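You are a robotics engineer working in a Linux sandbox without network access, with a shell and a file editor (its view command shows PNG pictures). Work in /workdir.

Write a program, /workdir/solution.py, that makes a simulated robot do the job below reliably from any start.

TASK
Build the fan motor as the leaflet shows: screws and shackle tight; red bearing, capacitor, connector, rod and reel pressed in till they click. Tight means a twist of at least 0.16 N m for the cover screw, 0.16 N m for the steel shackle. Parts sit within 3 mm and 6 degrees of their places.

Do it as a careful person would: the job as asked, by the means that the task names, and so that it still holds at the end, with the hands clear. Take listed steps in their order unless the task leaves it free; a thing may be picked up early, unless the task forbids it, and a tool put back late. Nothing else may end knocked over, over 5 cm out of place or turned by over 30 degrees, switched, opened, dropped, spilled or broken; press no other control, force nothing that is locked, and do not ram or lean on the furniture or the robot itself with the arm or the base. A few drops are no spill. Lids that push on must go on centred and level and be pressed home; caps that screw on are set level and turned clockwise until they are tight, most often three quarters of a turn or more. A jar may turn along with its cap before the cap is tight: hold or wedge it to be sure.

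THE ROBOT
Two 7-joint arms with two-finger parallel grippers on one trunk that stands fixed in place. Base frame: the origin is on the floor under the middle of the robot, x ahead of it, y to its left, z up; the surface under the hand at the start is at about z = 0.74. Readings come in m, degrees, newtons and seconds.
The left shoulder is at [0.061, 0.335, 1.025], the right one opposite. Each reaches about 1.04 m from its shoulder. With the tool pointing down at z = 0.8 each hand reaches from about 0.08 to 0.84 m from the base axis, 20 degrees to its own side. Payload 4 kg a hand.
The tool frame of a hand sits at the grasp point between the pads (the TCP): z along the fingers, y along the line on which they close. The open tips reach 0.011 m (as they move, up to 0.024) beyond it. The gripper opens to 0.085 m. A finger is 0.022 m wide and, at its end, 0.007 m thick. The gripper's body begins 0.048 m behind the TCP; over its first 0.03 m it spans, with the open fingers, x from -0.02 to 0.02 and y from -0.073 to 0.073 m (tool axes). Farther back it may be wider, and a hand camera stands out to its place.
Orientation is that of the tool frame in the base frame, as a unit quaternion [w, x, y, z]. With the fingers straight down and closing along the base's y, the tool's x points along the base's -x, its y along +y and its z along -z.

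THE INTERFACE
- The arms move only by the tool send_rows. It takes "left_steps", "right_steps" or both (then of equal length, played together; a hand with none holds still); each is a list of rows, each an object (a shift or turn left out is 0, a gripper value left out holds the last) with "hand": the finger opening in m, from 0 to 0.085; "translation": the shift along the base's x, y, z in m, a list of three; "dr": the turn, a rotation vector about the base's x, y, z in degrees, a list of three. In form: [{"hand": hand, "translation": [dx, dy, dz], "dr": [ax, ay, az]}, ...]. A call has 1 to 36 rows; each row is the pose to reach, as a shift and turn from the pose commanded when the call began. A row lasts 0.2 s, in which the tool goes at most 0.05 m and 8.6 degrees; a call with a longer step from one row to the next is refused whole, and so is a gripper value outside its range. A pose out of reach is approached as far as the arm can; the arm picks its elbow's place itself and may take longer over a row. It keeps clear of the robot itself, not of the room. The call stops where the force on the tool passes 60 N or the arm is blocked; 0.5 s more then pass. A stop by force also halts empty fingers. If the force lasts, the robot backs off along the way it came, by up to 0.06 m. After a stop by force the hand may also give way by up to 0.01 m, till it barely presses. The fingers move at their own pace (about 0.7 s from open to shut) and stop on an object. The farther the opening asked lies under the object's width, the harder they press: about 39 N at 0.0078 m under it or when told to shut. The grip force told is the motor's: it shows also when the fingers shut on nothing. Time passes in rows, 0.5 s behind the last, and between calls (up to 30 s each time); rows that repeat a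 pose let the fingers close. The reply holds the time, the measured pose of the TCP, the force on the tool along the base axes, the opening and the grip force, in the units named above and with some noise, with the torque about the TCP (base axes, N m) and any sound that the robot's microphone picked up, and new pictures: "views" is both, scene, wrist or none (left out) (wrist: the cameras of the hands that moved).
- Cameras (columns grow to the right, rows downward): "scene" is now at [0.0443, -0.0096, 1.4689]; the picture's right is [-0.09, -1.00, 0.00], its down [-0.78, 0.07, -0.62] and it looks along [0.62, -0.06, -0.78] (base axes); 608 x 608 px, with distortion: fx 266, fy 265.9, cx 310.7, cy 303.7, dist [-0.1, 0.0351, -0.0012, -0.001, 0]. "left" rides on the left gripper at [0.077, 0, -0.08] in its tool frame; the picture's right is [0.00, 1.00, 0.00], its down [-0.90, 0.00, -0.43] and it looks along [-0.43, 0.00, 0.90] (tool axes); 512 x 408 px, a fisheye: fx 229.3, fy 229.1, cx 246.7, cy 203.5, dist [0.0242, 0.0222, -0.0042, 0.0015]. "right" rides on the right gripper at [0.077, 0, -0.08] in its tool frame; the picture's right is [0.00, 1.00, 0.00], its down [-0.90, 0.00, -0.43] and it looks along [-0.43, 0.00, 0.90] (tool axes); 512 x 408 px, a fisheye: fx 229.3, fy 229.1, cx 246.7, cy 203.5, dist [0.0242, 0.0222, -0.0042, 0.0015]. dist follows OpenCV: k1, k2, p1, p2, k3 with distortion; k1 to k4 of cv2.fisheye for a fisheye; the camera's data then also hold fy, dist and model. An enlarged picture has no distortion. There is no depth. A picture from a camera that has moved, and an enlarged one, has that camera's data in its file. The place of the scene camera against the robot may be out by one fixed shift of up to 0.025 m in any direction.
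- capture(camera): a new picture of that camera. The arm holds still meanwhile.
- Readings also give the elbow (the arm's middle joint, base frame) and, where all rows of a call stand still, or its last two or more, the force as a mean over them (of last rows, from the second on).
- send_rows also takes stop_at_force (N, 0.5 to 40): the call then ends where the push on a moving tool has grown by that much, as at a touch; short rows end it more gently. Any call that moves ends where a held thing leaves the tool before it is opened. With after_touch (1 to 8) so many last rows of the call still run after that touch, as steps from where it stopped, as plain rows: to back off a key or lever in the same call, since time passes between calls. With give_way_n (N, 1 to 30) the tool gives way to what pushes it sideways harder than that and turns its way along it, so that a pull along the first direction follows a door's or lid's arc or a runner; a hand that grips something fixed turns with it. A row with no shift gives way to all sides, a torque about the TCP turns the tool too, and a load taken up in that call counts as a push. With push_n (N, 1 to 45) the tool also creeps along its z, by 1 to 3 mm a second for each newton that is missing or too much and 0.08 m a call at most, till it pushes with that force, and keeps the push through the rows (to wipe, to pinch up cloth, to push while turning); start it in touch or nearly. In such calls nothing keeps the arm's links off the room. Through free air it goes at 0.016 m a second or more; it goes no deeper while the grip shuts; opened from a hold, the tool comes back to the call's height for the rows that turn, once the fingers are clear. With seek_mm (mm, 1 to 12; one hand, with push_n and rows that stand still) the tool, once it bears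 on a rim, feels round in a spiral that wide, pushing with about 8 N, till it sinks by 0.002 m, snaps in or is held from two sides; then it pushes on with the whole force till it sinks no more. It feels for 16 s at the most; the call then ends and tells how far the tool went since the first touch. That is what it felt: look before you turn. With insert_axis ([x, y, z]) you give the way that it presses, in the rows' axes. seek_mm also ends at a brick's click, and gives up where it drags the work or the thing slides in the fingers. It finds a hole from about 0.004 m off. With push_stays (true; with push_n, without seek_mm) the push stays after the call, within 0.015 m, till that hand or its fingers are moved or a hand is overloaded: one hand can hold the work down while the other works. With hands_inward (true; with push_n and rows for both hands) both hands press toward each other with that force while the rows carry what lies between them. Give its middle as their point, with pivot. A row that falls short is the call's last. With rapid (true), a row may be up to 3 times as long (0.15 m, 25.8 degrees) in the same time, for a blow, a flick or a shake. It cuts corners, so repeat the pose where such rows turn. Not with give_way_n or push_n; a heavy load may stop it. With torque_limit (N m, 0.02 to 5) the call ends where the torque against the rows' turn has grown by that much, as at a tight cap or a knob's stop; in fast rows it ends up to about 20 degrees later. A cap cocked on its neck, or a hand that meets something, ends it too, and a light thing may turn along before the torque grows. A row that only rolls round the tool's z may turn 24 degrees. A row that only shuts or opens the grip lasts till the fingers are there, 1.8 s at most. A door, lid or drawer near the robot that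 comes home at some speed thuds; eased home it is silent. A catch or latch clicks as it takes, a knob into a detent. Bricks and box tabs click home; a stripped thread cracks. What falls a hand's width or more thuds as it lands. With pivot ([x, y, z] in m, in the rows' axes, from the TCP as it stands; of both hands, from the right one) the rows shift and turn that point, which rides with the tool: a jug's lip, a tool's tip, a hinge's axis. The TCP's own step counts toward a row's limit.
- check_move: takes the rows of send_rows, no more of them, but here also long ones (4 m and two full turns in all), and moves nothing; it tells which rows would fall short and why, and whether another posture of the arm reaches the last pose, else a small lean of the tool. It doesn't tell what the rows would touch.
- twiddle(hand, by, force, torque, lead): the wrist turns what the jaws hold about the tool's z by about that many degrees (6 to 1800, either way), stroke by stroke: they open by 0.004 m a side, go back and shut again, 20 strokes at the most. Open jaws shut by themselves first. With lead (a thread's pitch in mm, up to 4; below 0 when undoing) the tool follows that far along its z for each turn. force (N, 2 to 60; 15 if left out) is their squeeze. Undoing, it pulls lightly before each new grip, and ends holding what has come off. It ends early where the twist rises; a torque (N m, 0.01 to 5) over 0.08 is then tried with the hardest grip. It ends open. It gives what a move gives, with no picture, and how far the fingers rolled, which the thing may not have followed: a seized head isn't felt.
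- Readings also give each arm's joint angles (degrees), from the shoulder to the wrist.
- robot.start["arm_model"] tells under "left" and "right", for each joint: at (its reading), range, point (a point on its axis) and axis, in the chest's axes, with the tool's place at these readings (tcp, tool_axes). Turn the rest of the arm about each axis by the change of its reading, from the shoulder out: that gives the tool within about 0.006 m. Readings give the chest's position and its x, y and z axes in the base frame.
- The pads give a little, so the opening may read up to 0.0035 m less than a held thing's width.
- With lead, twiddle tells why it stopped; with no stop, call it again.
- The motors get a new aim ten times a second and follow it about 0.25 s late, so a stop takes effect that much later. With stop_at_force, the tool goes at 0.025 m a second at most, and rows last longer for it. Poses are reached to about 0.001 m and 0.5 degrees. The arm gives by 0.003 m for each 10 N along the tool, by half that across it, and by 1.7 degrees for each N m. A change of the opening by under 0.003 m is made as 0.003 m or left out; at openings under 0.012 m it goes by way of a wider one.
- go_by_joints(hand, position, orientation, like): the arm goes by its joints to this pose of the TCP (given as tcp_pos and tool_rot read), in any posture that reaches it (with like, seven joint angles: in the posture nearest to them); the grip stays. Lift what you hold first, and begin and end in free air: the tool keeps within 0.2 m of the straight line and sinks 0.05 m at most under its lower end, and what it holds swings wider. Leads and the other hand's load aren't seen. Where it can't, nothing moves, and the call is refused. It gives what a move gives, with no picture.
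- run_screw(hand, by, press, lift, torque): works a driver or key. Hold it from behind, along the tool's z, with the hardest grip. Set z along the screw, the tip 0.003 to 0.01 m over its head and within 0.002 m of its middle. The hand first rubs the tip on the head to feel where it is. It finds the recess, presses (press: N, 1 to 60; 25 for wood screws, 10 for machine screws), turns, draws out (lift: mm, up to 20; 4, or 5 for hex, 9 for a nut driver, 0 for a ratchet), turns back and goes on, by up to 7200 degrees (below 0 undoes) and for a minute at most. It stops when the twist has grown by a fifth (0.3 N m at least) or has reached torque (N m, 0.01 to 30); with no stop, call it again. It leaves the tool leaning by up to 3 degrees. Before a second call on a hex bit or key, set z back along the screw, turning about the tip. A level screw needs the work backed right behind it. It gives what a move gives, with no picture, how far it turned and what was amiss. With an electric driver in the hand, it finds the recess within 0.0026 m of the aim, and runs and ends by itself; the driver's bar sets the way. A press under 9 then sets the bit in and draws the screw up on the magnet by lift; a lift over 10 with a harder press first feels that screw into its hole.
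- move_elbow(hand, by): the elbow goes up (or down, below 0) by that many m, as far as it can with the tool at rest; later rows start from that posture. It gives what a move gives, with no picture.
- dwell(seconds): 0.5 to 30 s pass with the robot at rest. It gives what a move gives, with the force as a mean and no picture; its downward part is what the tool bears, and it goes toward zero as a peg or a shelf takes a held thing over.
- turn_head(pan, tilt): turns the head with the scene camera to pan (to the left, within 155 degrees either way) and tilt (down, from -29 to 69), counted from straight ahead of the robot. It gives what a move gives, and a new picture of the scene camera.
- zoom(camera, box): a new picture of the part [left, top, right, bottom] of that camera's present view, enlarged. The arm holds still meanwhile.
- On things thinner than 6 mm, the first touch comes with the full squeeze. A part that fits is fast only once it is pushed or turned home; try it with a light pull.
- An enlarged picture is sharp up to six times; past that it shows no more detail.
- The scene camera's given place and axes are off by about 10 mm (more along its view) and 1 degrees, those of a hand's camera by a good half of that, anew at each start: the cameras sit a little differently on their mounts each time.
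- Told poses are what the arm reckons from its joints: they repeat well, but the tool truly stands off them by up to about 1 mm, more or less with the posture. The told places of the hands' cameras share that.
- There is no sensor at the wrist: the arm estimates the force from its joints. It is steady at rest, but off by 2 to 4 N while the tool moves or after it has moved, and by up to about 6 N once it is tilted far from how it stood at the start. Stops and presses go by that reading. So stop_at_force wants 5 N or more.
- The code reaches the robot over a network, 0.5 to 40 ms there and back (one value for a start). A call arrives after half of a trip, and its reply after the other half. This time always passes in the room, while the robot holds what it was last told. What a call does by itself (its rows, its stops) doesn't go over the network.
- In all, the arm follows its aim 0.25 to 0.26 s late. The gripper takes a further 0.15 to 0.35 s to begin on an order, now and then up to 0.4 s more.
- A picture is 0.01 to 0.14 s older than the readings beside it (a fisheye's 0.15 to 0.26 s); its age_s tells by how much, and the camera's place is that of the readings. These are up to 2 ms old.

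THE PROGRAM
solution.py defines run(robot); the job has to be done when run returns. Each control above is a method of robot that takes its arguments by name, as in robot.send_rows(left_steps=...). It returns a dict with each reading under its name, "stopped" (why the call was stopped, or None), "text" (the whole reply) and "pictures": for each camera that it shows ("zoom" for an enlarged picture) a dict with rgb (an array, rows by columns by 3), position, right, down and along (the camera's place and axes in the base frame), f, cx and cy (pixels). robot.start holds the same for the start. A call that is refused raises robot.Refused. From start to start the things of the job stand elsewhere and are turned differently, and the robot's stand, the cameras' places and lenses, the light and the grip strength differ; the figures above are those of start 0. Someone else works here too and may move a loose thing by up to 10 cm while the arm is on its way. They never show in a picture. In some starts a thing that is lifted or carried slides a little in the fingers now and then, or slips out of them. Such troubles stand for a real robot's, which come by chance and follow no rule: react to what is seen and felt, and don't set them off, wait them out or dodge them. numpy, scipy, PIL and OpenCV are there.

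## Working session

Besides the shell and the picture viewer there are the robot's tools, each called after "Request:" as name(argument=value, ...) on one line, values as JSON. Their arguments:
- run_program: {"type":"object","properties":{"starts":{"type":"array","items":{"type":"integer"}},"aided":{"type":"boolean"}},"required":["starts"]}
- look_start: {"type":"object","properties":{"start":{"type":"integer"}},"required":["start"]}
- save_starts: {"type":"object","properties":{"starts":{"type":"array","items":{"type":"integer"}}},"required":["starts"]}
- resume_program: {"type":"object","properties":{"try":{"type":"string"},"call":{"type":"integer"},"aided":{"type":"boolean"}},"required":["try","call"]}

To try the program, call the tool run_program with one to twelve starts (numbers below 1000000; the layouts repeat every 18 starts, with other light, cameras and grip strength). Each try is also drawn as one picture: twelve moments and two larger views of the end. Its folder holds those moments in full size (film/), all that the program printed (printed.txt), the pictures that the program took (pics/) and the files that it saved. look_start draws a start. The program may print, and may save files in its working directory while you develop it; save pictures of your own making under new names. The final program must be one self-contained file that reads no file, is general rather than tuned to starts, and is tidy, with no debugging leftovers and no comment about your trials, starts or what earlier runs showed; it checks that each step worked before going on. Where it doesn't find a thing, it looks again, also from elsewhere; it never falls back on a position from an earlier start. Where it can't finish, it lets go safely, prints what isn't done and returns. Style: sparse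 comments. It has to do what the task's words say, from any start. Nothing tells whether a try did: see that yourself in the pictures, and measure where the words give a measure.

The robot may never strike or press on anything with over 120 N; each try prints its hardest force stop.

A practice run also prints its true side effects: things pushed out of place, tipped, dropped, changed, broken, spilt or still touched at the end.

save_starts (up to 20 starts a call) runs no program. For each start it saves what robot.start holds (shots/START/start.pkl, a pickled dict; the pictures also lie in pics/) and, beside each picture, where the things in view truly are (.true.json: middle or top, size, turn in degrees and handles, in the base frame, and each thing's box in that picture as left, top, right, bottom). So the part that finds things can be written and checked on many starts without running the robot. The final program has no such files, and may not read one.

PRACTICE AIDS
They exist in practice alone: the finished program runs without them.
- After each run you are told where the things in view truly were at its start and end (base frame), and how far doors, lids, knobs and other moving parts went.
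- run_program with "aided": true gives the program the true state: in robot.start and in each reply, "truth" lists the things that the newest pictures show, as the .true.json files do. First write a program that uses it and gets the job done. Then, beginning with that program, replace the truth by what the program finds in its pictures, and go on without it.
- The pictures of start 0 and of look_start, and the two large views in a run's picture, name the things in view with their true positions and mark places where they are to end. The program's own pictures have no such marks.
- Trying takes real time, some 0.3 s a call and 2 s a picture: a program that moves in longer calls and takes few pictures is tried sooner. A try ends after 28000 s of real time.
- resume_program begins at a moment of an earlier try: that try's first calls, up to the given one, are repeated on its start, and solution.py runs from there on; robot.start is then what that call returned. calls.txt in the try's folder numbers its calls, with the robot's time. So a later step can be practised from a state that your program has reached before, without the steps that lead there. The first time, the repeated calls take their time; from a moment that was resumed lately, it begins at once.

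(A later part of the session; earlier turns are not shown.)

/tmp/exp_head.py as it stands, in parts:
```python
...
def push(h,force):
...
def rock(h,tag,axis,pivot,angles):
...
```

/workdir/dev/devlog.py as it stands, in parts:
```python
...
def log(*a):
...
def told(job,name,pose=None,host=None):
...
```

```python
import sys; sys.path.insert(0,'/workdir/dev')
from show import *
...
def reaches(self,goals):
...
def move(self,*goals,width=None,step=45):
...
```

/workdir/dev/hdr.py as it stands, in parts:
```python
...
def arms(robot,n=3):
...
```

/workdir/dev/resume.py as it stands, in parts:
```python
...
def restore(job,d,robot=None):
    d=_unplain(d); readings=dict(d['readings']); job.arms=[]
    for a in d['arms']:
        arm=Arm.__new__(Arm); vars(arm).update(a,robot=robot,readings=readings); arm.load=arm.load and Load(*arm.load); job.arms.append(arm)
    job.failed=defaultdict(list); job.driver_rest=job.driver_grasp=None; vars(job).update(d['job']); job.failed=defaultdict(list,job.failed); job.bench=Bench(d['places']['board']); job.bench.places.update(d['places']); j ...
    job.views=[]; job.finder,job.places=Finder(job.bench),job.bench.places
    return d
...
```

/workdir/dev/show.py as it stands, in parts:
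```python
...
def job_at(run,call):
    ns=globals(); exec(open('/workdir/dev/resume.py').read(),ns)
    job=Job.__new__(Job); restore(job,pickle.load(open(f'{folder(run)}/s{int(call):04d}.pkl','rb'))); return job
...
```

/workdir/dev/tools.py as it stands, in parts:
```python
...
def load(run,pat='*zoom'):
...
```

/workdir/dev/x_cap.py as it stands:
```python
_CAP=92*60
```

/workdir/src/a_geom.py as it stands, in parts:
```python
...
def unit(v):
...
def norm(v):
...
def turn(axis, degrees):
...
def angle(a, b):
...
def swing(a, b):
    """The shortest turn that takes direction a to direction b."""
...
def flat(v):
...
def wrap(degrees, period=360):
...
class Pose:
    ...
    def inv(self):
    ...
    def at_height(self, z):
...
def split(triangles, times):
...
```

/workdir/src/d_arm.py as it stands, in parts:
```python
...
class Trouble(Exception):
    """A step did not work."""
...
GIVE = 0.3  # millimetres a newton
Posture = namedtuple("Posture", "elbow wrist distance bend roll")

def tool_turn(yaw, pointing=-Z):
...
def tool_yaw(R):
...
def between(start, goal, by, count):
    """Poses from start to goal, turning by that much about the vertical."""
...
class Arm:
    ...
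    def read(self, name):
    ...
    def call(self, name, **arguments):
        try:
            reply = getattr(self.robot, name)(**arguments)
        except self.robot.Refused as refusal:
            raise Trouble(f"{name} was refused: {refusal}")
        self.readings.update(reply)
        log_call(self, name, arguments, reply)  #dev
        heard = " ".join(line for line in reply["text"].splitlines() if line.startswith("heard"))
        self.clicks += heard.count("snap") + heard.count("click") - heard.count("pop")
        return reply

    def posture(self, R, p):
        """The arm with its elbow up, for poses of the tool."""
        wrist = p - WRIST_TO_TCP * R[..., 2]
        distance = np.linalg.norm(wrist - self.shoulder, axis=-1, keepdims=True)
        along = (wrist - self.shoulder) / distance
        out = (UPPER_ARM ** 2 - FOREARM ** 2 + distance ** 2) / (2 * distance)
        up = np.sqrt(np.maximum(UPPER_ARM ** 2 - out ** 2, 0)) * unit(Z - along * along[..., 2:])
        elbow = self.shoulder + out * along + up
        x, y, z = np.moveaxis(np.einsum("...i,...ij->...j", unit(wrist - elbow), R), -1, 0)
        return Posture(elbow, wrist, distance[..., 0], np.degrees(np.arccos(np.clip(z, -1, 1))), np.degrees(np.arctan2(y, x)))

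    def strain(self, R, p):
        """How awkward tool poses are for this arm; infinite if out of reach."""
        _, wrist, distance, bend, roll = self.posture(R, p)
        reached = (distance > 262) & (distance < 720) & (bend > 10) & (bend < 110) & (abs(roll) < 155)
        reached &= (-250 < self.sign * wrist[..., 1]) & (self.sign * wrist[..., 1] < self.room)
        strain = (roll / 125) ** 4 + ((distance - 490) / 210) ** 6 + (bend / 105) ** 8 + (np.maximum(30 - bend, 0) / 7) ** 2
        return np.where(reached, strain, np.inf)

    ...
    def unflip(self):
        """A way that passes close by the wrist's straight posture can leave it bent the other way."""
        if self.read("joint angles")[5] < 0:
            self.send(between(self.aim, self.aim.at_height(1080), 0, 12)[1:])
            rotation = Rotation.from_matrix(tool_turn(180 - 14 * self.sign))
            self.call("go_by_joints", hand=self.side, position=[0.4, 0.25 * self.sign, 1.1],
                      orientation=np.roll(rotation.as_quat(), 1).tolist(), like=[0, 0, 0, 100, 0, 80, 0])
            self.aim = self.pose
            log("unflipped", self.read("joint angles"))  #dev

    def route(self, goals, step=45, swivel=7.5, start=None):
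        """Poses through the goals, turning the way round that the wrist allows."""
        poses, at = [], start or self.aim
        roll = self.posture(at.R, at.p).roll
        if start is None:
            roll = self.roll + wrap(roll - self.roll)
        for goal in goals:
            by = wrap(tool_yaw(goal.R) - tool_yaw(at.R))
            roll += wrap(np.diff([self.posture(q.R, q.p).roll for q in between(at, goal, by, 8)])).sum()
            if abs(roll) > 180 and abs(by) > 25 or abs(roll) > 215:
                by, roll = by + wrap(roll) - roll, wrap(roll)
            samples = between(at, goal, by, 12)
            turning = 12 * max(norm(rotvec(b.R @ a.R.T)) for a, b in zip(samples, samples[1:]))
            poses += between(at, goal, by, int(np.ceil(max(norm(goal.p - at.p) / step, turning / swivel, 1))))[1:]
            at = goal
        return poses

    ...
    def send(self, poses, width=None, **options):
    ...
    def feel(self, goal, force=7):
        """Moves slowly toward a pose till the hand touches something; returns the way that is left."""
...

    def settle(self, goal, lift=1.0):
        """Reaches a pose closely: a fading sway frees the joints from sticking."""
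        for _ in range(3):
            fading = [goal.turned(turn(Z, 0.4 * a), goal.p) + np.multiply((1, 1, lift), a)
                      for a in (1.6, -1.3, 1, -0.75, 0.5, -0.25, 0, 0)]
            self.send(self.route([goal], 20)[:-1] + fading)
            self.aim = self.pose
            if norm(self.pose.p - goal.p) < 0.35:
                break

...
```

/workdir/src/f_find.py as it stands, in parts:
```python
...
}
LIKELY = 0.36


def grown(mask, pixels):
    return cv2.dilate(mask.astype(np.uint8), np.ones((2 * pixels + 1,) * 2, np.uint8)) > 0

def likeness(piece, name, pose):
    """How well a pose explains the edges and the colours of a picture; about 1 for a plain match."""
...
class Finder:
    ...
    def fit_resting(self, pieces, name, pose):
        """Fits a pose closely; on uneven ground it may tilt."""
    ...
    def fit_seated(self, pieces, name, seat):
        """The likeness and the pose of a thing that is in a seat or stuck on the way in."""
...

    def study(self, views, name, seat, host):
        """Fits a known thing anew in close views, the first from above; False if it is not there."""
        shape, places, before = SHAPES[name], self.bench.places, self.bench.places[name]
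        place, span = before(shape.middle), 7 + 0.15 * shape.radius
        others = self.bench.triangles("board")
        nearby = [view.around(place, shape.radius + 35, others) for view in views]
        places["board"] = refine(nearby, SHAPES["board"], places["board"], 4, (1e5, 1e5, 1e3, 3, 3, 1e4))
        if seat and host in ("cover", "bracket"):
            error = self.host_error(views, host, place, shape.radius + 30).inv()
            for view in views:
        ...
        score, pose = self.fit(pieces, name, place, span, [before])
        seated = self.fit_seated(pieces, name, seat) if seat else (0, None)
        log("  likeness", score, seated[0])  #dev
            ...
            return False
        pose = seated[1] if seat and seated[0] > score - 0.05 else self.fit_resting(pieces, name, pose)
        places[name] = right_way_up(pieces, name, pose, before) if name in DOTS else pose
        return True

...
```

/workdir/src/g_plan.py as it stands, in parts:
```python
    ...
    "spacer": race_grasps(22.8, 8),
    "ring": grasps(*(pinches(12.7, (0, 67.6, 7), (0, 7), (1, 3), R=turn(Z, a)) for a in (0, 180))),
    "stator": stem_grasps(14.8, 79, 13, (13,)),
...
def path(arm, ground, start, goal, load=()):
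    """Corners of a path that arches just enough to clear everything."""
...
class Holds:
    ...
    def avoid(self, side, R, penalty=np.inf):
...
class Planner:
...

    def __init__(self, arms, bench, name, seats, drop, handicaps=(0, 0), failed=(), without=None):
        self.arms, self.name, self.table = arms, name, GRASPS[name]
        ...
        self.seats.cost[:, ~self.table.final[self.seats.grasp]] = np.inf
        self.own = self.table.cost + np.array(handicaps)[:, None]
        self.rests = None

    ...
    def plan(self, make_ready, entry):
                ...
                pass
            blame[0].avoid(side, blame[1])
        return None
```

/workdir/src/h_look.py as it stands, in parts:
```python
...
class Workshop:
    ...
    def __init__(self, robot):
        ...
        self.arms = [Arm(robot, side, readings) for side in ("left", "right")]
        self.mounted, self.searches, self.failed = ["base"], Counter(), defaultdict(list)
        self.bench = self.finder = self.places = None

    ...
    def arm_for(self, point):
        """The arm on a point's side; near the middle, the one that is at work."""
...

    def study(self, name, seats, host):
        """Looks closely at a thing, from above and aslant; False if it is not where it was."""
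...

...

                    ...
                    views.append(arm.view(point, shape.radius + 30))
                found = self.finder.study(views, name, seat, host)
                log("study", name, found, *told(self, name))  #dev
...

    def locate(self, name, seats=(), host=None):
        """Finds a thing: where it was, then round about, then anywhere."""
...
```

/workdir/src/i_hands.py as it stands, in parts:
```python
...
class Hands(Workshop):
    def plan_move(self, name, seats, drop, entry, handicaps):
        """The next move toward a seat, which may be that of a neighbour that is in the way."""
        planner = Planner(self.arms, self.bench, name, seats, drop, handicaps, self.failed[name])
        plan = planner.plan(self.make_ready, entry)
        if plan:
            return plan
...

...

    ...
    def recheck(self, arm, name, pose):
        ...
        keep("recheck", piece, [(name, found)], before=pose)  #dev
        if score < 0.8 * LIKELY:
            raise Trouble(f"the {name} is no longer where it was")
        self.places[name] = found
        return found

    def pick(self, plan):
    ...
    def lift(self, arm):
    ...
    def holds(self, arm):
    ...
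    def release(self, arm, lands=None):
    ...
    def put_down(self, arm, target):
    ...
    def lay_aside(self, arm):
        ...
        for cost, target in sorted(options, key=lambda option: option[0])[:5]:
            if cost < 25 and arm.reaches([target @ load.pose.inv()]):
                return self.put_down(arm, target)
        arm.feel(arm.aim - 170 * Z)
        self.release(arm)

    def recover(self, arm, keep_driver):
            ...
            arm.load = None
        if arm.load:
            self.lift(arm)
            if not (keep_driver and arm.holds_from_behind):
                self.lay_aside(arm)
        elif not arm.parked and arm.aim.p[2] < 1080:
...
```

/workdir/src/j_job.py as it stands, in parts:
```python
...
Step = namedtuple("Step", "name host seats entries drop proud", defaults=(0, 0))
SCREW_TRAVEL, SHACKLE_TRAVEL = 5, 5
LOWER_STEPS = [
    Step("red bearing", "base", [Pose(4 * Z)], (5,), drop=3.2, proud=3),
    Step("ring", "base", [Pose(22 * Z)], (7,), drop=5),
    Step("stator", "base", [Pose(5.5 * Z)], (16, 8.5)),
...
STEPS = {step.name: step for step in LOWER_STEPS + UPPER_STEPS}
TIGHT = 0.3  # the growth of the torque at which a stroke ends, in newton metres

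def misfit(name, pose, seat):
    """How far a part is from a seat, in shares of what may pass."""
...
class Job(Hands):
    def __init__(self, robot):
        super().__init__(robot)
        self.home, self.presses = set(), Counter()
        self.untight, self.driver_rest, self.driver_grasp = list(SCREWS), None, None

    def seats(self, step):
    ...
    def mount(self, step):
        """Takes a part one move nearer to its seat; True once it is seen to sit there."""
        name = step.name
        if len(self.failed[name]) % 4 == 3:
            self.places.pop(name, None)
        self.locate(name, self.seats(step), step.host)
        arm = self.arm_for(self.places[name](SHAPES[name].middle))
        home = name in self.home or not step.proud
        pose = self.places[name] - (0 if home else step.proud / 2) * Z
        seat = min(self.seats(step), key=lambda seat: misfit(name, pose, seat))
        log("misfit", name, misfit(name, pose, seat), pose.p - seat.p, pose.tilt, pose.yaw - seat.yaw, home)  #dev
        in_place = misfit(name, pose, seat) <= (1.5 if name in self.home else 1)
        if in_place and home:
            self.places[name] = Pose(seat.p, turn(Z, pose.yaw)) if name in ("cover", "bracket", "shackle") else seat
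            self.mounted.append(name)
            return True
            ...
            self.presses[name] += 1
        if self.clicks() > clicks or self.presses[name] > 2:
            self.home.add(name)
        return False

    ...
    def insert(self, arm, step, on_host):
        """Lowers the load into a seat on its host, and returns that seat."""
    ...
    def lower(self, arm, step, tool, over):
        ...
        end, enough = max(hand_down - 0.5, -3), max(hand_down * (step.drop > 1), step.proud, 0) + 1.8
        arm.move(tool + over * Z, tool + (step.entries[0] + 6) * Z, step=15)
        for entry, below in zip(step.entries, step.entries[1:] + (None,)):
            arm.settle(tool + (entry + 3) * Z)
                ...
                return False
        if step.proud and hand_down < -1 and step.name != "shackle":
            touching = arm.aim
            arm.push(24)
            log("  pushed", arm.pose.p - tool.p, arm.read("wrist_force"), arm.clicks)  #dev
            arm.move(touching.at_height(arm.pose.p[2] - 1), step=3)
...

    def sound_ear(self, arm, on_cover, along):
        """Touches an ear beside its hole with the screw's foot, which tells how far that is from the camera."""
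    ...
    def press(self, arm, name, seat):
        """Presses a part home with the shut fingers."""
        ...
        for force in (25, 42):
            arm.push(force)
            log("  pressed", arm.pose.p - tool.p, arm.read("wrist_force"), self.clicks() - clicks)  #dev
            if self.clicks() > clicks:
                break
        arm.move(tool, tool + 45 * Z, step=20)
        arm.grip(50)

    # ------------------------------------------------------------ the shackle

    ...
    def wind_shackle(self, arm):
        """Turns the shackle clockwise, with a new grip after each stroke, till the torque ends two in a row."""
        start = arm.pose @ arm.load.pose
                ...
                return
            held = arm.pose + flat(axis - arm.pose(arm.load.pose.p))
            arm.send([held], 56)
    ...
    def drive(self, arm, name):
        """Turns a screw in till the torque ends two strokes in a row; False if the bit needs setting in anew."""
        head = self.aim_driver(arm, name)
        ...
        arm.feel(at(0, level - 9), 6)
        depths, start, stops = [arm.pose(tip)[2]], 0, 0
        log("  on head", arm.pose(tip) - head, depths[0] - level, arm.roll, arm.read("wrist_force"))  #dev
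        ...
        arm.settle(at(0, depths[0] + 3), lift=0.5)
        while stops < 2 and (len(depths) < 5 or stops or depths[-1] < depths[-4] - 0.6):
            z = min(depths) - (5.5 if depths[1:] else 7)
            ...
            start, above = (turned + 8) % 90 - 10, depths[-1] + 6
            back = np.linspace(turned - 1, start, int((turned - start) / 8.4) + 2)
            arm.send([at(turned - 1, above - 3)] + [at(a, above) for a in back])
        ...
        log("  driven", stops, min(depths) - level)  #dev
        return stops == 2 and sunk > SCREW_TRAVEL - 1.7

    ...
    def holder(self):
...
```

```bash
cd /workdir; cat /tmp/j5.py | head -30; head -c 600 runs/034_start61/trace.txt; echo; python3 - <<'EOF'
import re,glob,collections,numpy as np
R=collections.defaultdict(list); S=collections.defaultdict(list); T=collections.defaultdict(list)
for f in glob.glob('/workdir/runs/03[3-4]*/log.txt'):
    L=open(f).read().splitlines()
    for i,l in enumerate(L):
        m=re.search(r'recheck (.*?) (-?\d\.\d+) ',l)
        if m: R[re.sub(r' \d','',m.group(1))].append(float(m.group(2)))
        m=re.search(r'likeness (\S+) (\S+)',l)
        if m:
            n=next((re.search(r'study (.*?) (True|False)',x) for x in L[i:i+3] if ' study ' in x),None)
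            if n: (T if float(m.group(2)) else S)[re.sub(r' \d','',n.group(1))].append(float(m.group(2)) or float(m.group(1)))
for n in R: print(n.ljust(13),'re',*['%.2f'%x for x in sorted(R[n])[:5]],'med %.2f'%np.median(R[n]),'| loose',*['%.2f'%x for x in sorted(S[n])[:6]],'med %.2f'%np.median(S[n]),'| seat',*['%.2f'%x for x in sorted(T[n])[:4]],'med %.2f'%np.median(T[n] or [0]))
EOF
```

```text
import re,glob,numpy as np
rows=[]
for f in sorted(glob.glob('/workdir/runs/034*/trace.txt')):
    for l in open(f):
        m=re.findall(r'\[([^\]]*)\]',l); 
        if len(m)<5: continue
        t=l.split()
        p,z,e,j=(np.array(x.split(),float) for x in m[:4])
        rows.append((f[14:25],int(t[0]),t[2],p,z,e,j))
import collections
c=collections.defaultdict(list)
for r in rows:
    if abs(r[6][4])>85 : c[r[0]].append((r[1],r[2],int(r[6][4]),int(r[6][5])))
for k,v in c.items(): print(k,len(v),v[:14])
1 send_ l [ 432.4  303.2 1080. ] [  0.   0. -10.] [ 124.  346. 1440.] [ -9.   9. -16.  90.   3.  80.  86.] [ 3.2 -0.4 -1.4] 85.3
2 send_ l [ 360.2  406.6 1080.2] [ -0.  -0. -10.] [  60.  336. 1446.] [-17.   0.  -2. 100.  -0.  80.  21.] [ 0.9 -0.3 -2.5] 85.3
3 send_ l [ 329.8  449.5 1079.8] [ -0.   0. -10.] [  44.  330. 1445.] [-21.  -2.   2. 102.   0.  80.  -6.] [ 2.1 -1.3 -1.7] 85.3
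4 send_ r [ 427.1 -320.9 1080.3] [  0.  -0. -10.] [ 121. -382. 1438.] [-35.  12. -44.  91.   8.  81.  90.] [ 2.6 -1.1 -0.5] 85.3
5 send_ r [ 356.6 -414.2 1079.7] [ -0.   0. -10.] [  58. -336. 1446.] [-42.   1. -26
red bearing   re 0.95 0.96 0.97 0.97 0.97 med 1.02 | loose 0.14 0.91 0.97 1.00 1.01 1.02 med 1.05 | seat 0.69 0.71 0.71 0.73 med 0.80
ring          re 0.61 0.63 0.69 0.72 0.72 med 0.78 | loose 0.09 0.09 0.10 0.10 0.12 0.14 med 0.79 | seat 0.70 0.74 0.75 0.75 med 0.81
stator        re 0.67 0.71 0.71 0.73 0.75 med 0.77 | loose 0.54 0.54 0.56 0.57 0.57 0.57 med 0.59 | seat 0.57 0.63 0.65 0.66 med 0.70
spacer        re 0.02 0.03 0.15 0.16 0.40 med 1.02 | loose 0.01 0.01 0.45 0.49 0.49 0.51 med 1.00 | seat 0.49 0.50 0.50 0.51 med 0.56
blue bearing  re 0.02 0.52 0.55 0.88 1.00 med 1.03 | loose 0.01 0.01 0.75 0.92 0.92 0.94 med 1.06 | seat 0.35 0.44 0.49 0.50 med 0.65
cover         re 0.47 0.83 0.88 0.90 0.92 med 0.97 | loose 0.45 0.91 0.99 1.01 1.02 1.02 med 1.06 | seat 0.84 0.85 0.86 0.86 med 0.95
screw         re 0.00 0.00 0.00 0.00 0.00 med 0.62 | loose 0.01 0.03 0.28 0.43 0.48 0.49 med 0.61 | seat 0.23 0.50 0.50 0.51 med 0.58
driver        re 0.44 0.45 0.46 0.46 0.46 med 0.49 | loose 0.51 0.51 0.51 0.52 0.53 0.53 med 0.54 | seat med 0.00
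bracket       re 0.13 0.79 0.84 0.92 0.92 med 1.03 | loose 0.24 0.69 0.76 0.80 0.81 0.83 med 0.88 | seat 0.79 0.81 0.81 0.82 med 0.86
connector     re 0.37 0.37 0.39 0.43 0.46 med 0.77 | loose 0.63 0.65 0.65 0.68 0.68 0.68 med 0.74 | seat 0.57 0.59 0.61 0.65 med 0.70
capacitor     re 0.39 0.43 0.43 0.46 0.46 med 0.83 | loose 0.64 0.65 0.71 0.73 0.73 0.73 med 0.84 | seat 0.59 0.63 0.63 0.63 med 0.65
rod           re 0.55 0.58 0.58 0.59 0.59 med 0.63 | loose 0.15 0.49 0.50 0.52 0.53 0.54 med 0.57 | seat 0.32 0.39 0.39 0.40 med 0.41
canopy        re 0.17 0.67 0.71 0.72 0.77 med 0.81 | loose 0.19 0.27 0.57 0.64 0.74 0.75 med 0.82 | seat 0.65 0.67 0.70 0.71 med 0.73
shackle       re 0.67 0.76 0.76 0.78 0.79 med 0.84 | loose 0.78 0.78 0.78 0.80 0.80 0.80 med 0.83 | seat 0.18 0.26 0.35 0.46 med 0.62
reel          re 0.75 0.80 0.81 0.83 0.85 med 0.86 | loose 0.74 0.75 0.76 0.76 0.80 0.82 med 0.82 | seat 0.61 0.64 0.64 0.66 med 0.67
```

```bash
cd /workdir; grep -h -A2 -E "likeness \S+ 0\.(1|2|3|40|41)" runs/03[3-4]*/log.txt | grep -E "likeness|study|misfit" | cut -c1-150 | grep -B1 -A1 -E "study (shackle|blue|screw)" | head -40; cat dev/ed.py; grep -n "def log_call" -A22 dev/devlog.py
```

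```text
600s c434 k89   likeness 0.22 0.35
600s c434 k89 study blue bearing False [485.2   9.3 805.5] t0 err [ 0.2 -0.7  8.5] T t0 y-71.0 z792
1652s c1452 k339   likeness 0.21 0.41
--
2477s c1421 k242   likeness 0.55 0.35
2477s c1421 k242 study shackle True [584.1 -38.1 981.1] t1 err [-0.9 -0.1  0.1] T t0 y8.0 z956
2477s c1421 k244 misfit shackle 0.17 [-0.8  0.3 -0.7] 0.68 101.87 True
514s c371 k80   likeness 0.51 0.23
514s c371 k80 study screw 1 True [398.3   8.8 786.1] t31 err [ 0.3  0.8 -1.9] T t33 y-117.0 z779
514s c371 k82 misfit screw 1 2.07 [1.  0.3 1.8] 31.07 -125.14 True
--
2125s c1283 k236   likeness 0.65 0.18
2125s c1283 k236 study shackle True [534.3 109.2 986.6] t1 err [0.3 0.2 0.6] T t0 y51.0 z961
2125s c1283 k238 misfit shackle 1.84 [ 0.6 -0.4  4.6] 0.52 143.10 True
--
2494s c1565 k306   likeness 0.67 0.26
2494s c1565 k306 study shackle True [583.5 -40.6 981.5] t1 err [-0.5 -0.6  0.5] T t0 y-126.0 z956
2494s c1565 k308 misfit shackle 0.17 [-0.8  0.1 -0.6] 0.52 150.41 True
def sub(f,a,b,n=1):
    f='/workdir/src/'+f+'.py' if '/' not in f else f
    s=open(f).read(); assert s.count(a)>=1,(f,a); assert n!=1 or s.count(a)==1,('many',f,a); open(f,'w').write(s.replace(a,b))
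def cut(f,a,b,new):
    p='/workdir/src/'+f+'.py'; s=open(p).read(); i=s.index(a); j=s.index(b,i) if b else len(s); open(p,'w').write(s[:i]+new+s[j:])
7:def log_call(arm,name,arguments,reply):
8-    _STATE['t']=reply.get('t',_STATE['t']); _STATE['calls']+=1
9-    T=reply.get('truth')
10-    if T:
11-        T=T if isinstance(T,list) else T.get('things',[]); names={t['name'] for t in T}
12-        old=[t for t in _STATE['truth'] if t['name'] not in names or t['name']=='cover screw' and all(norm(np.array(t['centre'])-u['centre'])>.012 for u in T if u['name']==t['name'])]
13-        _STATE['truth']=list(T)+old[:30]
14-    for l in reply['text'].splitlines():
15-        if l.startswith('heard'): log('   ',l)
16-    if name=='check_move' and 'every row is in reach' not in reply['text']: log('    check',arm.side,reply['text'][:200].replace('\n',' '))
17-    if reply.get('stopped') and not {'stop_at_force','torque_limit','seek_mm'}&set(arguments): log('    STOP',reply['stopped'])
18-def told(job,name,pose=None,host=None):
19-    pose=pose or job.places.get(name)
20-    if pose is None: return ('none',)
21-    S=SHAPES[name]; c=pose((S.low+S.high)/2); T=[t for t in _STATE['truth'] if _NAMES.get(t['name'])==name.rstrip(' 123')]
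22-    out=[c,'t%.0f'%pose.tilt]
23-    if T:
24-        t=min(T,key=lambda t:norm(np.array(t['centre'])*1000-c)); out+=['err',c-np.array(t['centre'])*1000,'T t%s y%s z%.0f'%(t['tilt'],t['yaw'],t['foot_top_z'][0]*1000)]
25-    return out
26-def _plain(x):
27-    if isinstance(x,Pose): return ('P',x.p,x.R)
28-    if isinstance(x,dict): return {k:_plain(v) for k,v in x.items()}
29-    if isinstance(x,(list,tuple)): return [_plain(v) for v in x]
--
42:def log_call(arm,name,arguments,reply):
43-    _log_call(arm,name,arguments,reply)
44-    if name not in('zoom','check_move','capture'):
45-        with open('trace.txt','a') as f: print(_STATE['calls'],name[:5],arm.side[0],arm.pose.p.round(1),(arm.pose.R[:,2]*10).round(),(arm.read('elbow')*1000).round(),arm.read('joint angles').round(),arm.read('wrist_force'),round(arm.width,1),file=f)
46-_START=int((os.getcwd().rsplit('start',1)+['x'])[1]) if os.getcwd().rsplit('start',1)[-1].isdigit() else -1
47-_CAP=globals().get('_CAP',80*60)
48-class _Late(BaseException): pass
49-_log_call2=log_call
50:def log_call(arm,name,arguments,reply):
51-    _log_call2(arm,name,arguments,reply)
52-    if time.time()-_T0>_CAP: raise _Late()
53-_run=run
54-def run(robot):
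55-    log('cwd',os.getcwd(),sorted(robot.start.keys())[:3])
56-    try: _run(robot)
57-    except _Late: log('LATE'); print('LATE')
58-    except Exception: log(traceback.format_exc()); print(traceback.format_exc())
59-    log('END real',time.time()-_T0,'cpu',time.process_time()); print('END sim',_STATE['t'],'real',round(time.time()-_T0))
```

```bash
cd /workdir; cp -r src /tmp/src_034; cat > /tmp/e1.py <<'EOF'
import sys; sys.path.insert(0,'/workdir/dev'); from ed import *
# arm
sub('d_arm','"elbow wrist distance bend roll"','"elbow wrist distance twist bend roll"')
sub('d_arm','''        x, y, z = np.moveaxis(np.einsum("...i,...ij->...j", unit(wrist - elbow), R), -1, 0)
        return Posture(elbow, wrist, distance[..., 0], np.degrees(np.arccos(np.clip(z, -1, 1))), np.degrees(np.arctan2(y, x)))
''','''        x, y, z = np.moveaxis(np.einsum("...i,...ij->...j", unit(wrist - elbow), R), -1, 0)
        hinges = unit(np.cross(elbow - self.shoulder, wrist - elbow)), unit(np.cross(wrist - elbow, R[..., 2]))
        twist, bend = np.degrees(np.arccos(np.clip([np.multiply(*hinges).sum(-1), z], -1, 1)))
        return Posture(elbow, wrist, distance[..., 0], twist, bend, np.degrees(np.arctan2(y, x)))
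''')
cut('d_arm','        _, wrist, distance, bend, roll = self.posture(R, p)','        return np.where(reached','''        _, wrist, distance, twist, bend, roll = self.posture(R, p)
        reached = (distance > 262) & (distance < 720) & (twist < 135) & (bend > 10) & (bend < 110) & (abs(roll) < 155)
        reached &= (-250 < self.sign * wrist[..., 1]) & (self.sign * wrist[..., 1] < self.room)
        strain = (roll / 125) ** 4 + ((distance - 490) / 210) ** 6 + (bend / 105) ** 8 + (np.maximum(30 - bend, 0) / 7) ** 2
        by_trunk = np.maximum(260 - wrist[..., 0], 0) * (abs(wrist[..., 1]) < 200)
        strain += (twist / 85) ** 4 + (by_trunk / 25) ** 2
''')
cut('d_arm','        if self.read("joint angles")[5] < 0:','    def route(','''        if self.read("joint angles")[5] > 0:
            return
        self.send(between(self.aim, self.aim.at_height(1080), 0, 12)[1:])
        for goal in (Pose((400, 250 * self.sign, 1100), tool_turn(180 - 14 * self.sign)), self.pose, self.park):
            with contextlib.suppress(Trouble):
                self.call("go_by_joints", hand=self.side, position=(goal.p / 1000).tolist(), like=[0, 0, 0, 100, 0, 80, 0],
                          orientation=np.roll(Rotation.from_matrix(goal.R).as_quat(), 1).tolist())
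                break
        self.aim = self.pose
        log("unflipped", self.read("joint angles"))  #dev

''')
sub('d_arm','''        except self.robot.Refused as refusal:
''','''        except self.robot.Refused as refusal:
            log("    REFUSED", name, str(refusal)[:200])  #dev
''')
sub('d_arm','''    def settle(self''','''    def rock(self, pivot, outward):
        """Leans a pushing hand outward about a point, then to either side, till something clicks; ends as it began."""
        level, clicks, hinge = self.aim, self.clicks, np.cross(Z, outward)
        pivot = level(self.pose.inv()(pivot))
        for lean, aside in ((2, 0), (4, 0), (6, 0), (8, 0), (6, 3), (6, -3)):
            self.send([level.turned(turn(outward, aside) @ turn(hinge, lean), pivot)] * 2)
            if self.clicks > clicks:
                break
        self.send([level] * 2)

    def settle(self''')
# planner
sub('g_plan','(0, 7), (1, 3), R=turn(Z, a))','(0, 7), (3, 4.5), R=turn(Z, a))')
sub('g_plan','failed=(), without=None):','failed=(), refused=(), without=None):')
sub('g_plan','''        self.own = self.table.cost''','''        self.refused = list(refused)
        for side, R in refused:
            self.seats.avoid(side, R, 6)
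        self.own = self.table.cost''')
sub('g_plan','''            blame[0].avoid(side, blame[1])
''','''            blame[0].avoid(side, blame[1])
            if blame[0] is self.seats:
                self.refused.append((side, put.R))
''')
sub('i_hands','''handicaps, self.failed[name])
        plan = planner.plan(self.make_ready, entry)
''','''handicaps, self.failed[name], self.refused[name])
        plan = planner.plan(self.make_ready, entry)
        self.refused[name] = planner.refused
''')
# finding
sub('f_find','''LIKELY = 0.36
''','''LIKELY = 0.36
PLAIN_MATCHES = {0.6: ("red bearing", "blue bearing", "spacer", "cover"),
                 0.5: ("ring", "bracket", "canopy", "capacitor", "connector", "shackle", "reel")}
SURE = {name: least for least, names in PLAIN_MATCHES.items() for name in names}
''')
sub('f_find','def study(self, views, name, seat, host):','def study(self, views, name, seat, host, least, least_seated):')
cut('f_find','        seated = self.fit_seated(pieces, name, seat) if seat','        places[name] = right_way_up','''        seated_score, seated = self.fit_seated(pieces, name, seat) if seat else (0, None)
        log("  likeness", score, seated_score)  #dev
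        if score >= least:
            pose = self.fit_resting(pieces, name, pose)
            if seat and seated_score > min(score, np.mean([likeness(piece, name, pose) for piece in pieces])) - 0.05:
                pose = seated
        elif seated_score >= least_seated:
            pose = seated
        else:
            return False
''')
sub('h_look','''        self.mounted, self.searches, self.failed = ["base"], Counter(), defaultdict(list)
''','''        self.mounted, self.home, self.searches = ["base"], set(), Counter()
        self.failed, self.refused = defaultdict(list), defaultdict(list)
''')
sub('h_look','''    def study(self, name, seats, host):''','''    def least(self, name):
        """A faint likeness will do only once the whole table has been searched for a better one."""
        return LIKELY if self.searches[name] else SURE.get(name, LIKELY)

    def study(self, name, seats, host):''')
sub('h_look','found = self.finder.study(views, name, seat, host)','found = self.finder.study(views, name, seat, host, self.least(name), LIKELY * (0.75 if name in self.home else 1))')
sub('h_look','''                return found
        return False''','''                if found or seat is None:
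                    return found
        return False''')
sub('i_hands','if score < 0.8 * LIKELY:','if score < (self.least(name) if shape.radius > 35 else 0.8 * LIKELY):')
# hands
sub('i_hands','''            if cost < 25 and arm.reaches([target @ load.pose.inv()]):
                return self.put_down(arm, target)
        arm.feel(arm.aim - 170 * Z)
        self.release(arm)
''','''            if cost < 25 and self.holds(arm) and arm.reaches([target @ load.pose.inv()]):
                with contextlib.suppress(Trouble):
                    return self.put_down(arm, target)
        if self.holds(arm) and arm.feel(arm.aim - 170 * Z) < 2:
            arm.feel(arm.aim - 170 * Z)
        if arm.load:
            self.release(arm)
''')
sub('i_hands','''        if arm.load:
            self.lift(arm)
''','''        if arm.load:
            with contextlib.suppress(Trouble):
                self.lift(arm)
''')
# job
sub('j_job','(7,), drop=5),','(7,), drop=6),')
sub('j_job','''        self.home, self.presses = set(), Counter()
''','''        self.presses = Counter()
''')
cut('j_job','''        name = step.name
        if len(self.failed''','            self.places[name] = Pose(seat.p','''        name = step.name
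        if self.holder():
            raise Trouble("a hand is not empty")
        if len(self.failed[name]) % 4 == 3:
            self.places.pop(name, None)
        self.locate(name, self.seats(step), step.host)
        arm, pose = self.arm_for(self.places[name](SHAPES[name].middle)), self.places[name]
        seat = min(self.seats(step), key=lambda seat: misfit(name, pose, seat))
        log("misfit", name, misfit(name, pose, seat), pose.p - seat.p, pose.tilt, pose.yaw - seat.yaw, name in self.home)  #dev
        in_place = misfit(name, pose - step.proud / 2 * Z, seat) <= (1.3 if name == "shackle" else 1)
        felt_home = name in self.home and misfit(name, pose, seat) <= (2.2 if name in CLICKING else 1.5)
        if felt_home or in_place and not step.proud:
''')
sub('j_job','''TIGHT = 0.3''','''CLICKING = [name for name, step in STEPS.items() if step.proud and name != "shackle"]
TIGHT = 0.3''')
sub('j_job','''        if self.clicks() > clicks or self.presses[name] > 2:
            self.home.add(name)
''','''        if self.clicks() > clicks:
            self.home.add(name)
        elif self.presses[name] > 3:
            print(f"The {name} was pressed four times, but no click was heard.")
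            self.home.add(name)
''')
sub('j_job','''        arm.move(tool + over * Z, tool + (step.entries[0] + 6) * Z, step=15)
''','''        arm.move(tool + over * Z, step=15)
        if all(arm.feel(tool + (step.entries[0] + 6) * Z, force) > 3 for force in (10, 13)):
            return False
''')
sub('j_job','''        if step.proud and hand_down < -1 and step.name != "shackle":
            touching = arm.aim
            arm.push(24)
''','''        if step.name in CLICKING and hand_down < -1:
            touching = arm.aim
            self.push_home(arm, step.name, 27)
''')
sub('j_job','''    def sound_ear(''','''    def push_home(self, arm, name, force):
        """The bracket tilts under a push on one of its pockets, and the part clicks in only if it leans along."""
        clicks = arm.clicks
        arm.push(force)
        if name in POCKETS and arm.clicks <= clicks:
            bracket = self.places["bracket"]
            outward = unit(flat(bracket(POCKETS[name] * Y) - bracket.p))
            arm.rock(bracket.p + 12 * outward, outward)

    def sound_ear(''')
sub('j_job','''            arm.push(force)
            log("  pressed"''','''            self.push_home(arm, name, force)
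            log("  pressed"''')
cut('j_job','        """Turns the shackle clockwise','            held = arm.pose + flat','''        """Turns the shackle clockwise, with a new grip after each stroke, till the torque stops it three times at one angle."""
        start = arm.pose @ arm.load.pose
        axis, width, stops, total = start.p, arm.load.width, 0, 0
        for _ in range(30):
            by, pace, roll = (44, 4, arm.roll) if stops else (np.clip(arm.roll + 125, 8, 270), 8, arm.roll)
            rows = [arm.aim.turned(turn(Z, -a), axis) - (0.8 + 1.75 * a / 360) * Z for a in np.linspace(0, by, int(by / pace) + 2)]
            stopped = arm.send(rows + rows[-1:], torque_limit=0.9 * TIGHT)["stopped"]
            log("  stroke", by, roll - arm.roll, total, (arm.pose @ arm.load.pose).p - start.p, stopped and stopped[:40], arm.read("wrist_force"), arm.read("torque")[2], arm.roll, *told(self, "shackle", arm.pose @ arm.load.pose))  #dev
            total += roll - arm.roll
            stops = ("torque" in (stopped or "")) * (1 + stops * (roll - arm.roll < 20))
            if stops == 3 or stops and total > SHACKLE_TURNS * 360 + 200:
                return
''')
sub('j_job','SCREW_TRAVEL, SHACKLE_TRAVEL = 5, 5','SCREW_TRAVEL, SHACKLE_TRAVEL, SHACKLE_TURNS = 5, 5, 3')
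sub('j_job','till the torque ends two strokes in a row;','till the torque stops it three times at one angle;')
cut('j_job','        while stops < 2 and','''            back = np.linspace''','''        for _ in range(30):
            if stops == 3 or not stops and len(depths) > 4 and depths[-1] > depths[-4] - 0.6:
                break
            z = min(depths) - (5.5 if depths[1:] else 7)
            arm.send([at(start, z + above) for above in (5, 2.5, 0, 0)])
            stroke = start + np.arange(4, 53, 4) if stops else np.linspace(start, 272.4, int((272.4 - start) / 8.4) + 2)[1:]
            stopped = arm.send([at(a, z - 0.002 * (a - start)) for a in stroke], torque_limit=TIGHT)["stopped"]
            turned, reached = wrap(first - tool_yaw(arm.pose.R @ upright.T) - 135) + 135, arm.pose(tip)
            log("  stroke", arm.pose(tip) - head, arm.pose(tip)[2] - level, start, turned, arm.read("wrist_force"), arm.read("torque")[2], arm.roll, stopped and stopped[:60], *told(self, name, self.places[name])[-1:])  #dev
            if reached[2] < max(z + 1, level - 9.7) or norm(flat(reached - head)) > 4.5 or not self.holds(arm):
                break
            if turned - start > 120 or not depths[1:]:
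                depths.append(reached[2])
            stops = ("torque" in (stopped or "")) * (1 + stops * (turned - start < 26))
            start, above = (turned + 8) % 90 - 10, reached[2] + 6
''')
sub('j_job','return stops == 2 and','return stops == 3 and')
sub('/workdir/dev/resume.py','job.failed=defaultdict(list); job.driver_rest','job.failed=defaultdict(list); job.refused=defaultdict(list); job.driver_rest')
sub('/workdir/dev/resume.py','job.failed=defaultdict(list,job.failed);','job.failed=defaultdict(list,job.failed); job.refused=defaultdict(list,job.refused);')
EOF
python3 /tmp/e1.py; grep -n "def checkpoint" -A9 dev/devlog.py; grep -n "posture(" dev/ghost.py; grep -n "def unit" -A4 src/a_geom.py; python3 /tmp/sc.py 2>&1 | cut -c1-220 | head -50
```

```text
35:def checkpoint(job,what):
36-    d=dict(places=job.places,floor=job.bench.backdrop,table=(job.bench.table.corner,),board0=job.bench.table.heights[600,850],
37-        job={k:v for k,v in vars(job).items() if k not in('arms','bench','finder','places','views')},state=_STATE,
38-        arms=[{k:(tuple(v) if k=='load' and v else {a:(np.zeros(b.shape[:2]+(0,)) if a=='rgb' else b) for a,b in v.items()} if k=='lens' else v) for k,v in vars(a).items() if k not in('robot','readings')} for a in job.arms],
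39-        readings={k:v for k,v in job.arms[0].readings.items() if k.startswith(('left','right'))})
40-    pickle.dump(_plain(d),open(f"s{_STATE['calls']:04d}.pkl",'wb')); log('==',what)
41-_log_call=log_call
42-def log_call(arm,name,arguments,reply):
43-    _log_call(arm,name,arguments,reply)
44-    if name not in('zoom','check_move','capture'):
7:        _,w,d,b,r=arm.posture(q.R,q.p)
15:    lo=min(self.posture(q.R,q.p).bend for q in poses)
19:Arm.pose=property(lambda s:s.aim); Arm.roll=property(lambda s:s.posture(s.aim.R,s.aim.p).roll)
17:def unit(v):
18-    v = np.asarray(v, float)
19-    return v / np.maximum(np.linalg.norm(v, axis=-1, keepdims=True), 1e-9)
20-
21-
033:40 n4:=814 z6 | n6:S27/217/207,S14/102/14=1034 z3 | n10:S29/232/222,S3/14/13=2126 z3
033:42 n10:S25/196/188,S4/17/19=2105 z3 | n10:S28/225/217,S3/10/11=2118 z3 | n10:S24/180/173,S4/19/19=2085 z3
033:45 n4:=805 z6 | n4:=635 z4 | n3:S17/130/128,S3/8/11=139 z3 | n10:S30/237/226,S3/13/15=2088 z3 | n4:=615 z6 | n4:=782 z4 | n6:=1558 z3 | n2:S8/56/0,S3/7/11=11 z3
033:46 n4:=812 z6 | n6:S27/214/209,S4/17/18=1041 z3 | n10:S24/186/182,S4/14/17=2093 z3 | n10:S26/200/195,S6/37/32=2116 z3
033:49 n9:=2067 z3 | n2:S7/50/0,S3/9/10=10 z3 | n10:S33/267/259,S3/8/8=2158 z3 | n5:=1013 z5 | n5:S32/255/245,S3/9/10=795 z3
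034:55 n3:=652 z7 | n2:S9/68/0,S4/20/23=23 z7 | n4:=808 z4 | n5:S7/47/48,f/226/227,S12/80/77,S4/16/13=367 z3 | n4:S4/21/21,f/252/252=544 z6 | n4:S5/30/32,f/243/242,f/272/271=545 z4 | n5:S30/239/402,S13/94/7=867 z3 | n6:S
034:58 n11:S23/184/183,f/269/257,S5/30/31,S3/8/11=2104 z3 | n10:S24/185/178,S4/28/21=2094 z3 | n11:S17/132/132,f/231/229,f/271/270,f/272/270,f/272/270,f/272/270,S22/173/164,S3/18/15=2167 z3
034:59 n10:S28/222/213,S3/8/10=2115 z3 | n10:S28/222/214,S4/16/18=2095 z3 | n11:S6/34/36,S4/16/15=2114 z3
034:61 n9:=2425 z4 | n9:S32/253/416,f/200/360,f/272/361,f/271/360,f/272/361,f/272/360=2676 z3 | n4:S24/184/0,f/269/360,S13/92/11,S14/100/6=377 z3 | n2:=290 z8 | n9:S33/260/251,S3/6/9=1887 z3 | n2:=436 z7 | n9:S20/158/149
034:62 n4:=1078 z8 | n10:S17/128/120,S3/7/8=2018 z3 | n4:=812 z6 | n4:=813 z4 | n4:S24/190/186,S3/10/12=462 z3 | n8:S12/92/91,f/271/266,f/271/271,f/272/270,f/271/272=1711 z4 | n3:S29/228/135,S26/210/389=524 z3
034:66 n6:=1350 z4 | n4:S29/224/222,S4/14/12=505 z3 | n10:S26/205/195,S3/11/12=2098 z3 | n5:=1085 z5 | n5:S22/176/168,S3/16/14=724 z3 | n2:S3/12/0,S4/13/9=9 z3
034:68 n10:S27/214/204,S3/7/7=2103 z3 | n10:S27/216/207,S3/14/14=2115 z3 | n10:S30/236/226,S4/20/20=2139 z3
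034:69 n8:=1893 z3 | n2:S25/202/0,S5/33/31=31 z3 | n10:S27/214/205,S3/6/7=2104 z3 | n10:S25/196/187,S3/5/9=2094 z3
034:70 n10:S30/239/230,S14/104/14=2134 z3 | n10:S33/260/250,S14/101/14=2156 z3 | n5:=1082 z5 | n5:S26/201/195,S4/15/14=749 z3
034:71 n11:S16/117/5,S29/223/46=2086 z3 | n4:=901 z6 | n4:=862 z5 | n9:S28/213/95,f/240/210,S11/81/33,f/192/361,S11/75/11,S3/12/9=1164 z3 | n4:=811 z6 | n8:S5/33/32,S13/95/9=1384 z3
```

```bash
cd /workdir; cat > /tmp/e2.py <<'EOF'
import sys; sys.path.insert(0,'/workdir/dev'); from ed import *
sub('j_job','depths, start, stops = [arm.pose(tip)[2]], 0, 0','depths, marks, start, stops = [arm.pose(tip)[2]], [], 0, 0')
sub('j_job','not stops and len(depths) > 4 and depths[-1] > depths[-4] - 0.6:','not stops and len(marks) > 3 and marks[-1] > marks[-4] - 0.6:')
sub('j_job','start + np.arange(4, 53, 4) if stops','start + np.arange(4, 125, 4) if stops')
sub('j_job','''            if turned - start > 120 or not depths[1:]:
                depths.append(reached[2])
            stops = ("torque" in (stopped or "")) * (1 + stops * (turned - start < 26))
''','''            depths.append(reached[2])
            marks += depths[-1:] * (turned - start > 140)
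            stops = 1 + stops * ((turned - start + 4) % 90 < 30) if "torque" in (stopped or "") else 0
''')
sub('j_job','stops = ("torque" in (stopped or "")) * (1 + stops * (roll - arm.roll < 20))','stops = 1 + stops * (roll - arm.roll < 20) if "torque" in (stopped or "") else 0')
sub('j_job','marks += depths[-1:] * (turned - start > 140)','''if turned - start > 140:
                marks.append(reached[2])''')
sub('/workdir/dev/ghost.py','_,w,d,b,r=','_,w,d,tw,b,r=')
EOF
python3 /tmp/e2.py; python3 dev/build.py dev dev/x_cap.py; python3 dev/lint.py | grep -v "unused local"; cat dev/show.py | head -30; cat /tmp/gh.sh; cat > /tmp/tw.py <<'EOF'
import sys; sys.path.insert(0,'/workdir/dev'); sys.argv=['x']
import re,glob,numpy as np
exec(open('/workdir/dev/show.py').read().split("if __name__")[0])
job=job_at('034_start61',1062)
job=job[0] if isinstance(job,tuple) else job
out=[]
for f in sorted(glob.glob('/workdir/runs/034*/trace.txt')):
    for l in open(f):
        m=re.findall(r'\[([^\]]*)\]',l)
        if len(m)<5: continue
        p,z,e,j=(np.array(x.split(),float) for x in m[:4]); arm=job.arms[l.split()[2]=='r']
        R=swing(-Z,unit(z))@DOWN; P=arm.posture(R,p)
        if abs(j[4])>50 or P.twist>50: out.append((P.twist,abs(j[4]),norm(P.elbow-e)))
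out=np.array(out); print(len(out))
for lo in range(0,180,20):
    s=out[(out[:,0]>=lo)&(out[:,0]<lo+20)]
    if len(s): print(lo,len(s),np.percentile(s[:,1],[5,50,95]),np.median(s[:,2]))
EOF
python3 /tmp/tw.py
```

```text
2499 lines
unused globals ['_START', 'by']
unused methods []
unknown self attrs set()
import sys; sys.path.insert(0,'/workdir/dev')
from tools import *
def unplain(x):
    if isinstance(x,(tuple,list)) and len(x)==3 and isinstance(x[0],str) and x[0]=='P': return Pose(x[1],x[2])
    if isinstance(x,dict): return {k:unplain(v) for k,v in x.items()}
    if isinstance(x,list): return [unplain(v) for v in x]
    return x
def folder(run): return sorted(glob.glob(f'/workdir/runs/*{run}' if 'start' in run else f'/workdir/runs/{run}*'))[-1]
def K(run,n):
    e=unplain(pickle.load(open(f'{folder(run)}/k{int(n):03d}.pkl','rb'))); v=View.__new__(View)
    v.rgb=cv2.imdecode(e['jpg'],1); v.camera=v.told=e['camera']; v.f=e['f']; v.centre=e['centre']; v.tint=e['tint']; v.hand=e['hand'].astype(float); v.blockers=e['blockers'].astype(float); v.size=np.array(v.rgb.shape[1::-1]); v.slopes={}; v.votes=None
    e['v']=v; return e
if __name__=='__main__':
    cols,size=int(sys.argv[1]),int(sys.argv[2]); ims=[]
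    for a in sys.argv[3:]:
        if 'start' in a: run=a; continue
        for n in (range(int(a.split('-')[0]),int(a.split('-')[1])+1) if '-' in a else [a]):
            e=K(run,n); ims.append(overlay(e['v'],[(SHAPES[m],q) for m,q in e['items']],size/max(e['v'].size),f"{run.split('start')[1]}:{n} {e['tag']}"))
    mont(ims,cols=cols,size=size)
def bench_of(e):
    B=Bench(e['places']['board']); B.places.update(e['places']); B.backdrop=e.get('floor',B.backdrop); return B
def tags(run,a=1,b=999):
    return [(n,pickle.load(open(f,'rb'))['tag']) for n in range(a,b+1) for f in glob.glob(f'{folder(run)}/k{n:03d}.pkl')]
def job_at(run,call):
    ns=globals(); exec(open('/workdir/dev/resume.py').read(),ns)
    job=Job.__new__(Job); restore(job,pickle.load(open(f'{folder(run)}/s{int(call):04d}.pkl','rb'))); return job
def log(*a): print(*a)
cd /workdir; export OMP_NUM_THREADS=1; (python3 dev/ghost.py $1 > /tmp/g1.txt 2>&1 &  python3 dev/ghost.py $2 > /tmp/g2.txt 2>&1; wait); cat /tmp/g1.txt /tmp/g2.txt | sed -E 's/\|[a-z]{3}[123]?:[lr]\|/|/g; s/\|[a-z]{3}[123]?:[lr]\|/|/g; s/e0.0 ?//g; s/\[ +/[/g' | tr -s ' ' | cut -c1-520Traceback (most recent call last):
  File "/tmp/tw.py", line 4, in <module>
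    job=job_at('034_start61',1062)
        ^^^^^^
NameError: name 'job_at' is not defined
```

```bash
cd /workdir; sed -i "s#^exec(open.*#from show import *#" /tmp/tw.py; python3 /tmp/tw.py; python3 dev/build.py final >/dev/null; python3 dev/lint.py | grep -v "unused local"; bash /tmp/gh.sh "0 1 2 4 5 6 7" "8 9 10 11 12 15 16" 
```

```text
1004
0 180 [172. 172. 173.] 67.9852087299933
20 6 [52.25 55.   65.75] 70.2438577509472
40 328 [30.  52.5 66. ] 33.53342879166335
60 279 [46. 62. 85.] 40.253248339621265
80 108 [62.   86.5  97.65] 49.82446397929687
100 52 [ 95.55 111.5  176.  ] 70.40823451505955
120 43 [ 38.1 120.  174. ] 46.794199664483955
140 6 [142.25 145.5  146.  ] 12.251490745650965
160 2 [153.35 156.5  159.65] 89.74723605675672
unused globals ['by', 'run']
unused methods []
unknown self attrs set()
0 034 red:l|blu:r|scr1:r~ r|scr2:r~ l|scr3:r~ l|dri:l lean17 |con:l~ r~ r|cap:r~ l~ l|sha:r~ l~ l|ree:r
1 034 red:l|spa:r~ r|scr2:r~ l|scr3:r~ l|dri:l lean7 |con:l~ bend 3 r~ r|cap:l~ r~ r|ree:r
2 034 red:l|blu:l|scr1:r~ l|scr2:l~ r|scr3:r~ r|dri:l lean7 |con:l~ r~ r|cap:lean15 rod r~ lean15 l|ree:r
4 034 red:l|blu:r|scr1:l~ r|scr2:ROUGH r~ r|scr3:l~ l~ r|dri:l lean17 |con:r~ l~ r|cap:r~ l~ l|ree:r
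5 034 red:l|spa:rod r~ r|scr2:r~ r|scr3:r~ l|dri:l lean7 |cap:r~ r|sha:r~ l~ l|ree:r
6 033 red:l|blu:r|scr3:unfound r|dri:l lean17 |cap:l~ r~ r|sha:r~ r|ree:r
7 034 red:l|blu:r|scr3:unfound r|dri:l lean7 |con:l~ r~ r|cap:r~ r~ r|ree:r
8 034 red:l|blu:lean15 r|scr3:lean15 rod r~ lean15 r~ l|dri:l lean17 e2.0|con:l~ r~ l|cap:lean15 r~ l~ l|can:l~ r|sha:r~ r~ r|ree:r
9 033 red:l|blu:r|scr3:unfound r|dri:l lean17 e0.7|con:r~ r~ r|cap:rod r~ r~ r~ r|sha:r~ r|ree:r
10 033 red:l|blu:l|scr3:l~ l|dri:l lean7 |con:r~ r|cap:r~ l~ l|rod:lean15 r|ree:r
11 033 red:l|blu:r|scr3:r~ r|dri:l lean17 |con:l~ r~ r|cap:l~ l|ree:r
12 034 red:l|spa:l~ l|scr1:ROUGH l~ r|scr2:r~ l|scr3:l~ r|dri:l lean7 |cap:r~ r~ r|ree:r
15 034 red:l|spa:lean15 r~ r|scr2:r|scr3:l~ l|dri:r lean3 |con:l~ r~ r|cap:lean15 rod l~ lean15 l~ r~ l|sha:r~ l|ree:l
16 034 red:lean15 l|spa:lean15 l~ l|blu:lean15 r|scr3:l~ l|dri:l lean17 e1.8|con:r~ l~ l|cap:r~ r~ r|rod:lean15 r|can:l~ r|ree:r
```

```bash
cd /workdir; cat > /tmp/x_r1.py <<'EOF'
_begin0=Job.begin
def _begin1(self):
    robot=self._robot; _begin0(self); arm=self.arms[1]; arm.readings.update(robot.start); arm.aim=arm.pose
    seat=self.seats(STEPS['connector'])[0]; held=arm.pose.inv()@seat
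    self.places.pop('connector',None); arm.load=Load('connector',28,held,held)
    self.release(arm,seat); c=self.clicks(); self.press(arm,'connector',seat); log('fingertip click',self.clicks()-c)
    if self.clicks()>c: self.home.add('connector')
    self.driver_rest=None
Job.begin=_begin1
EOF
python3 dev/build.py resume 034_start61 1062 /tmp/x_r1.py
```

```text
2529 lines
```

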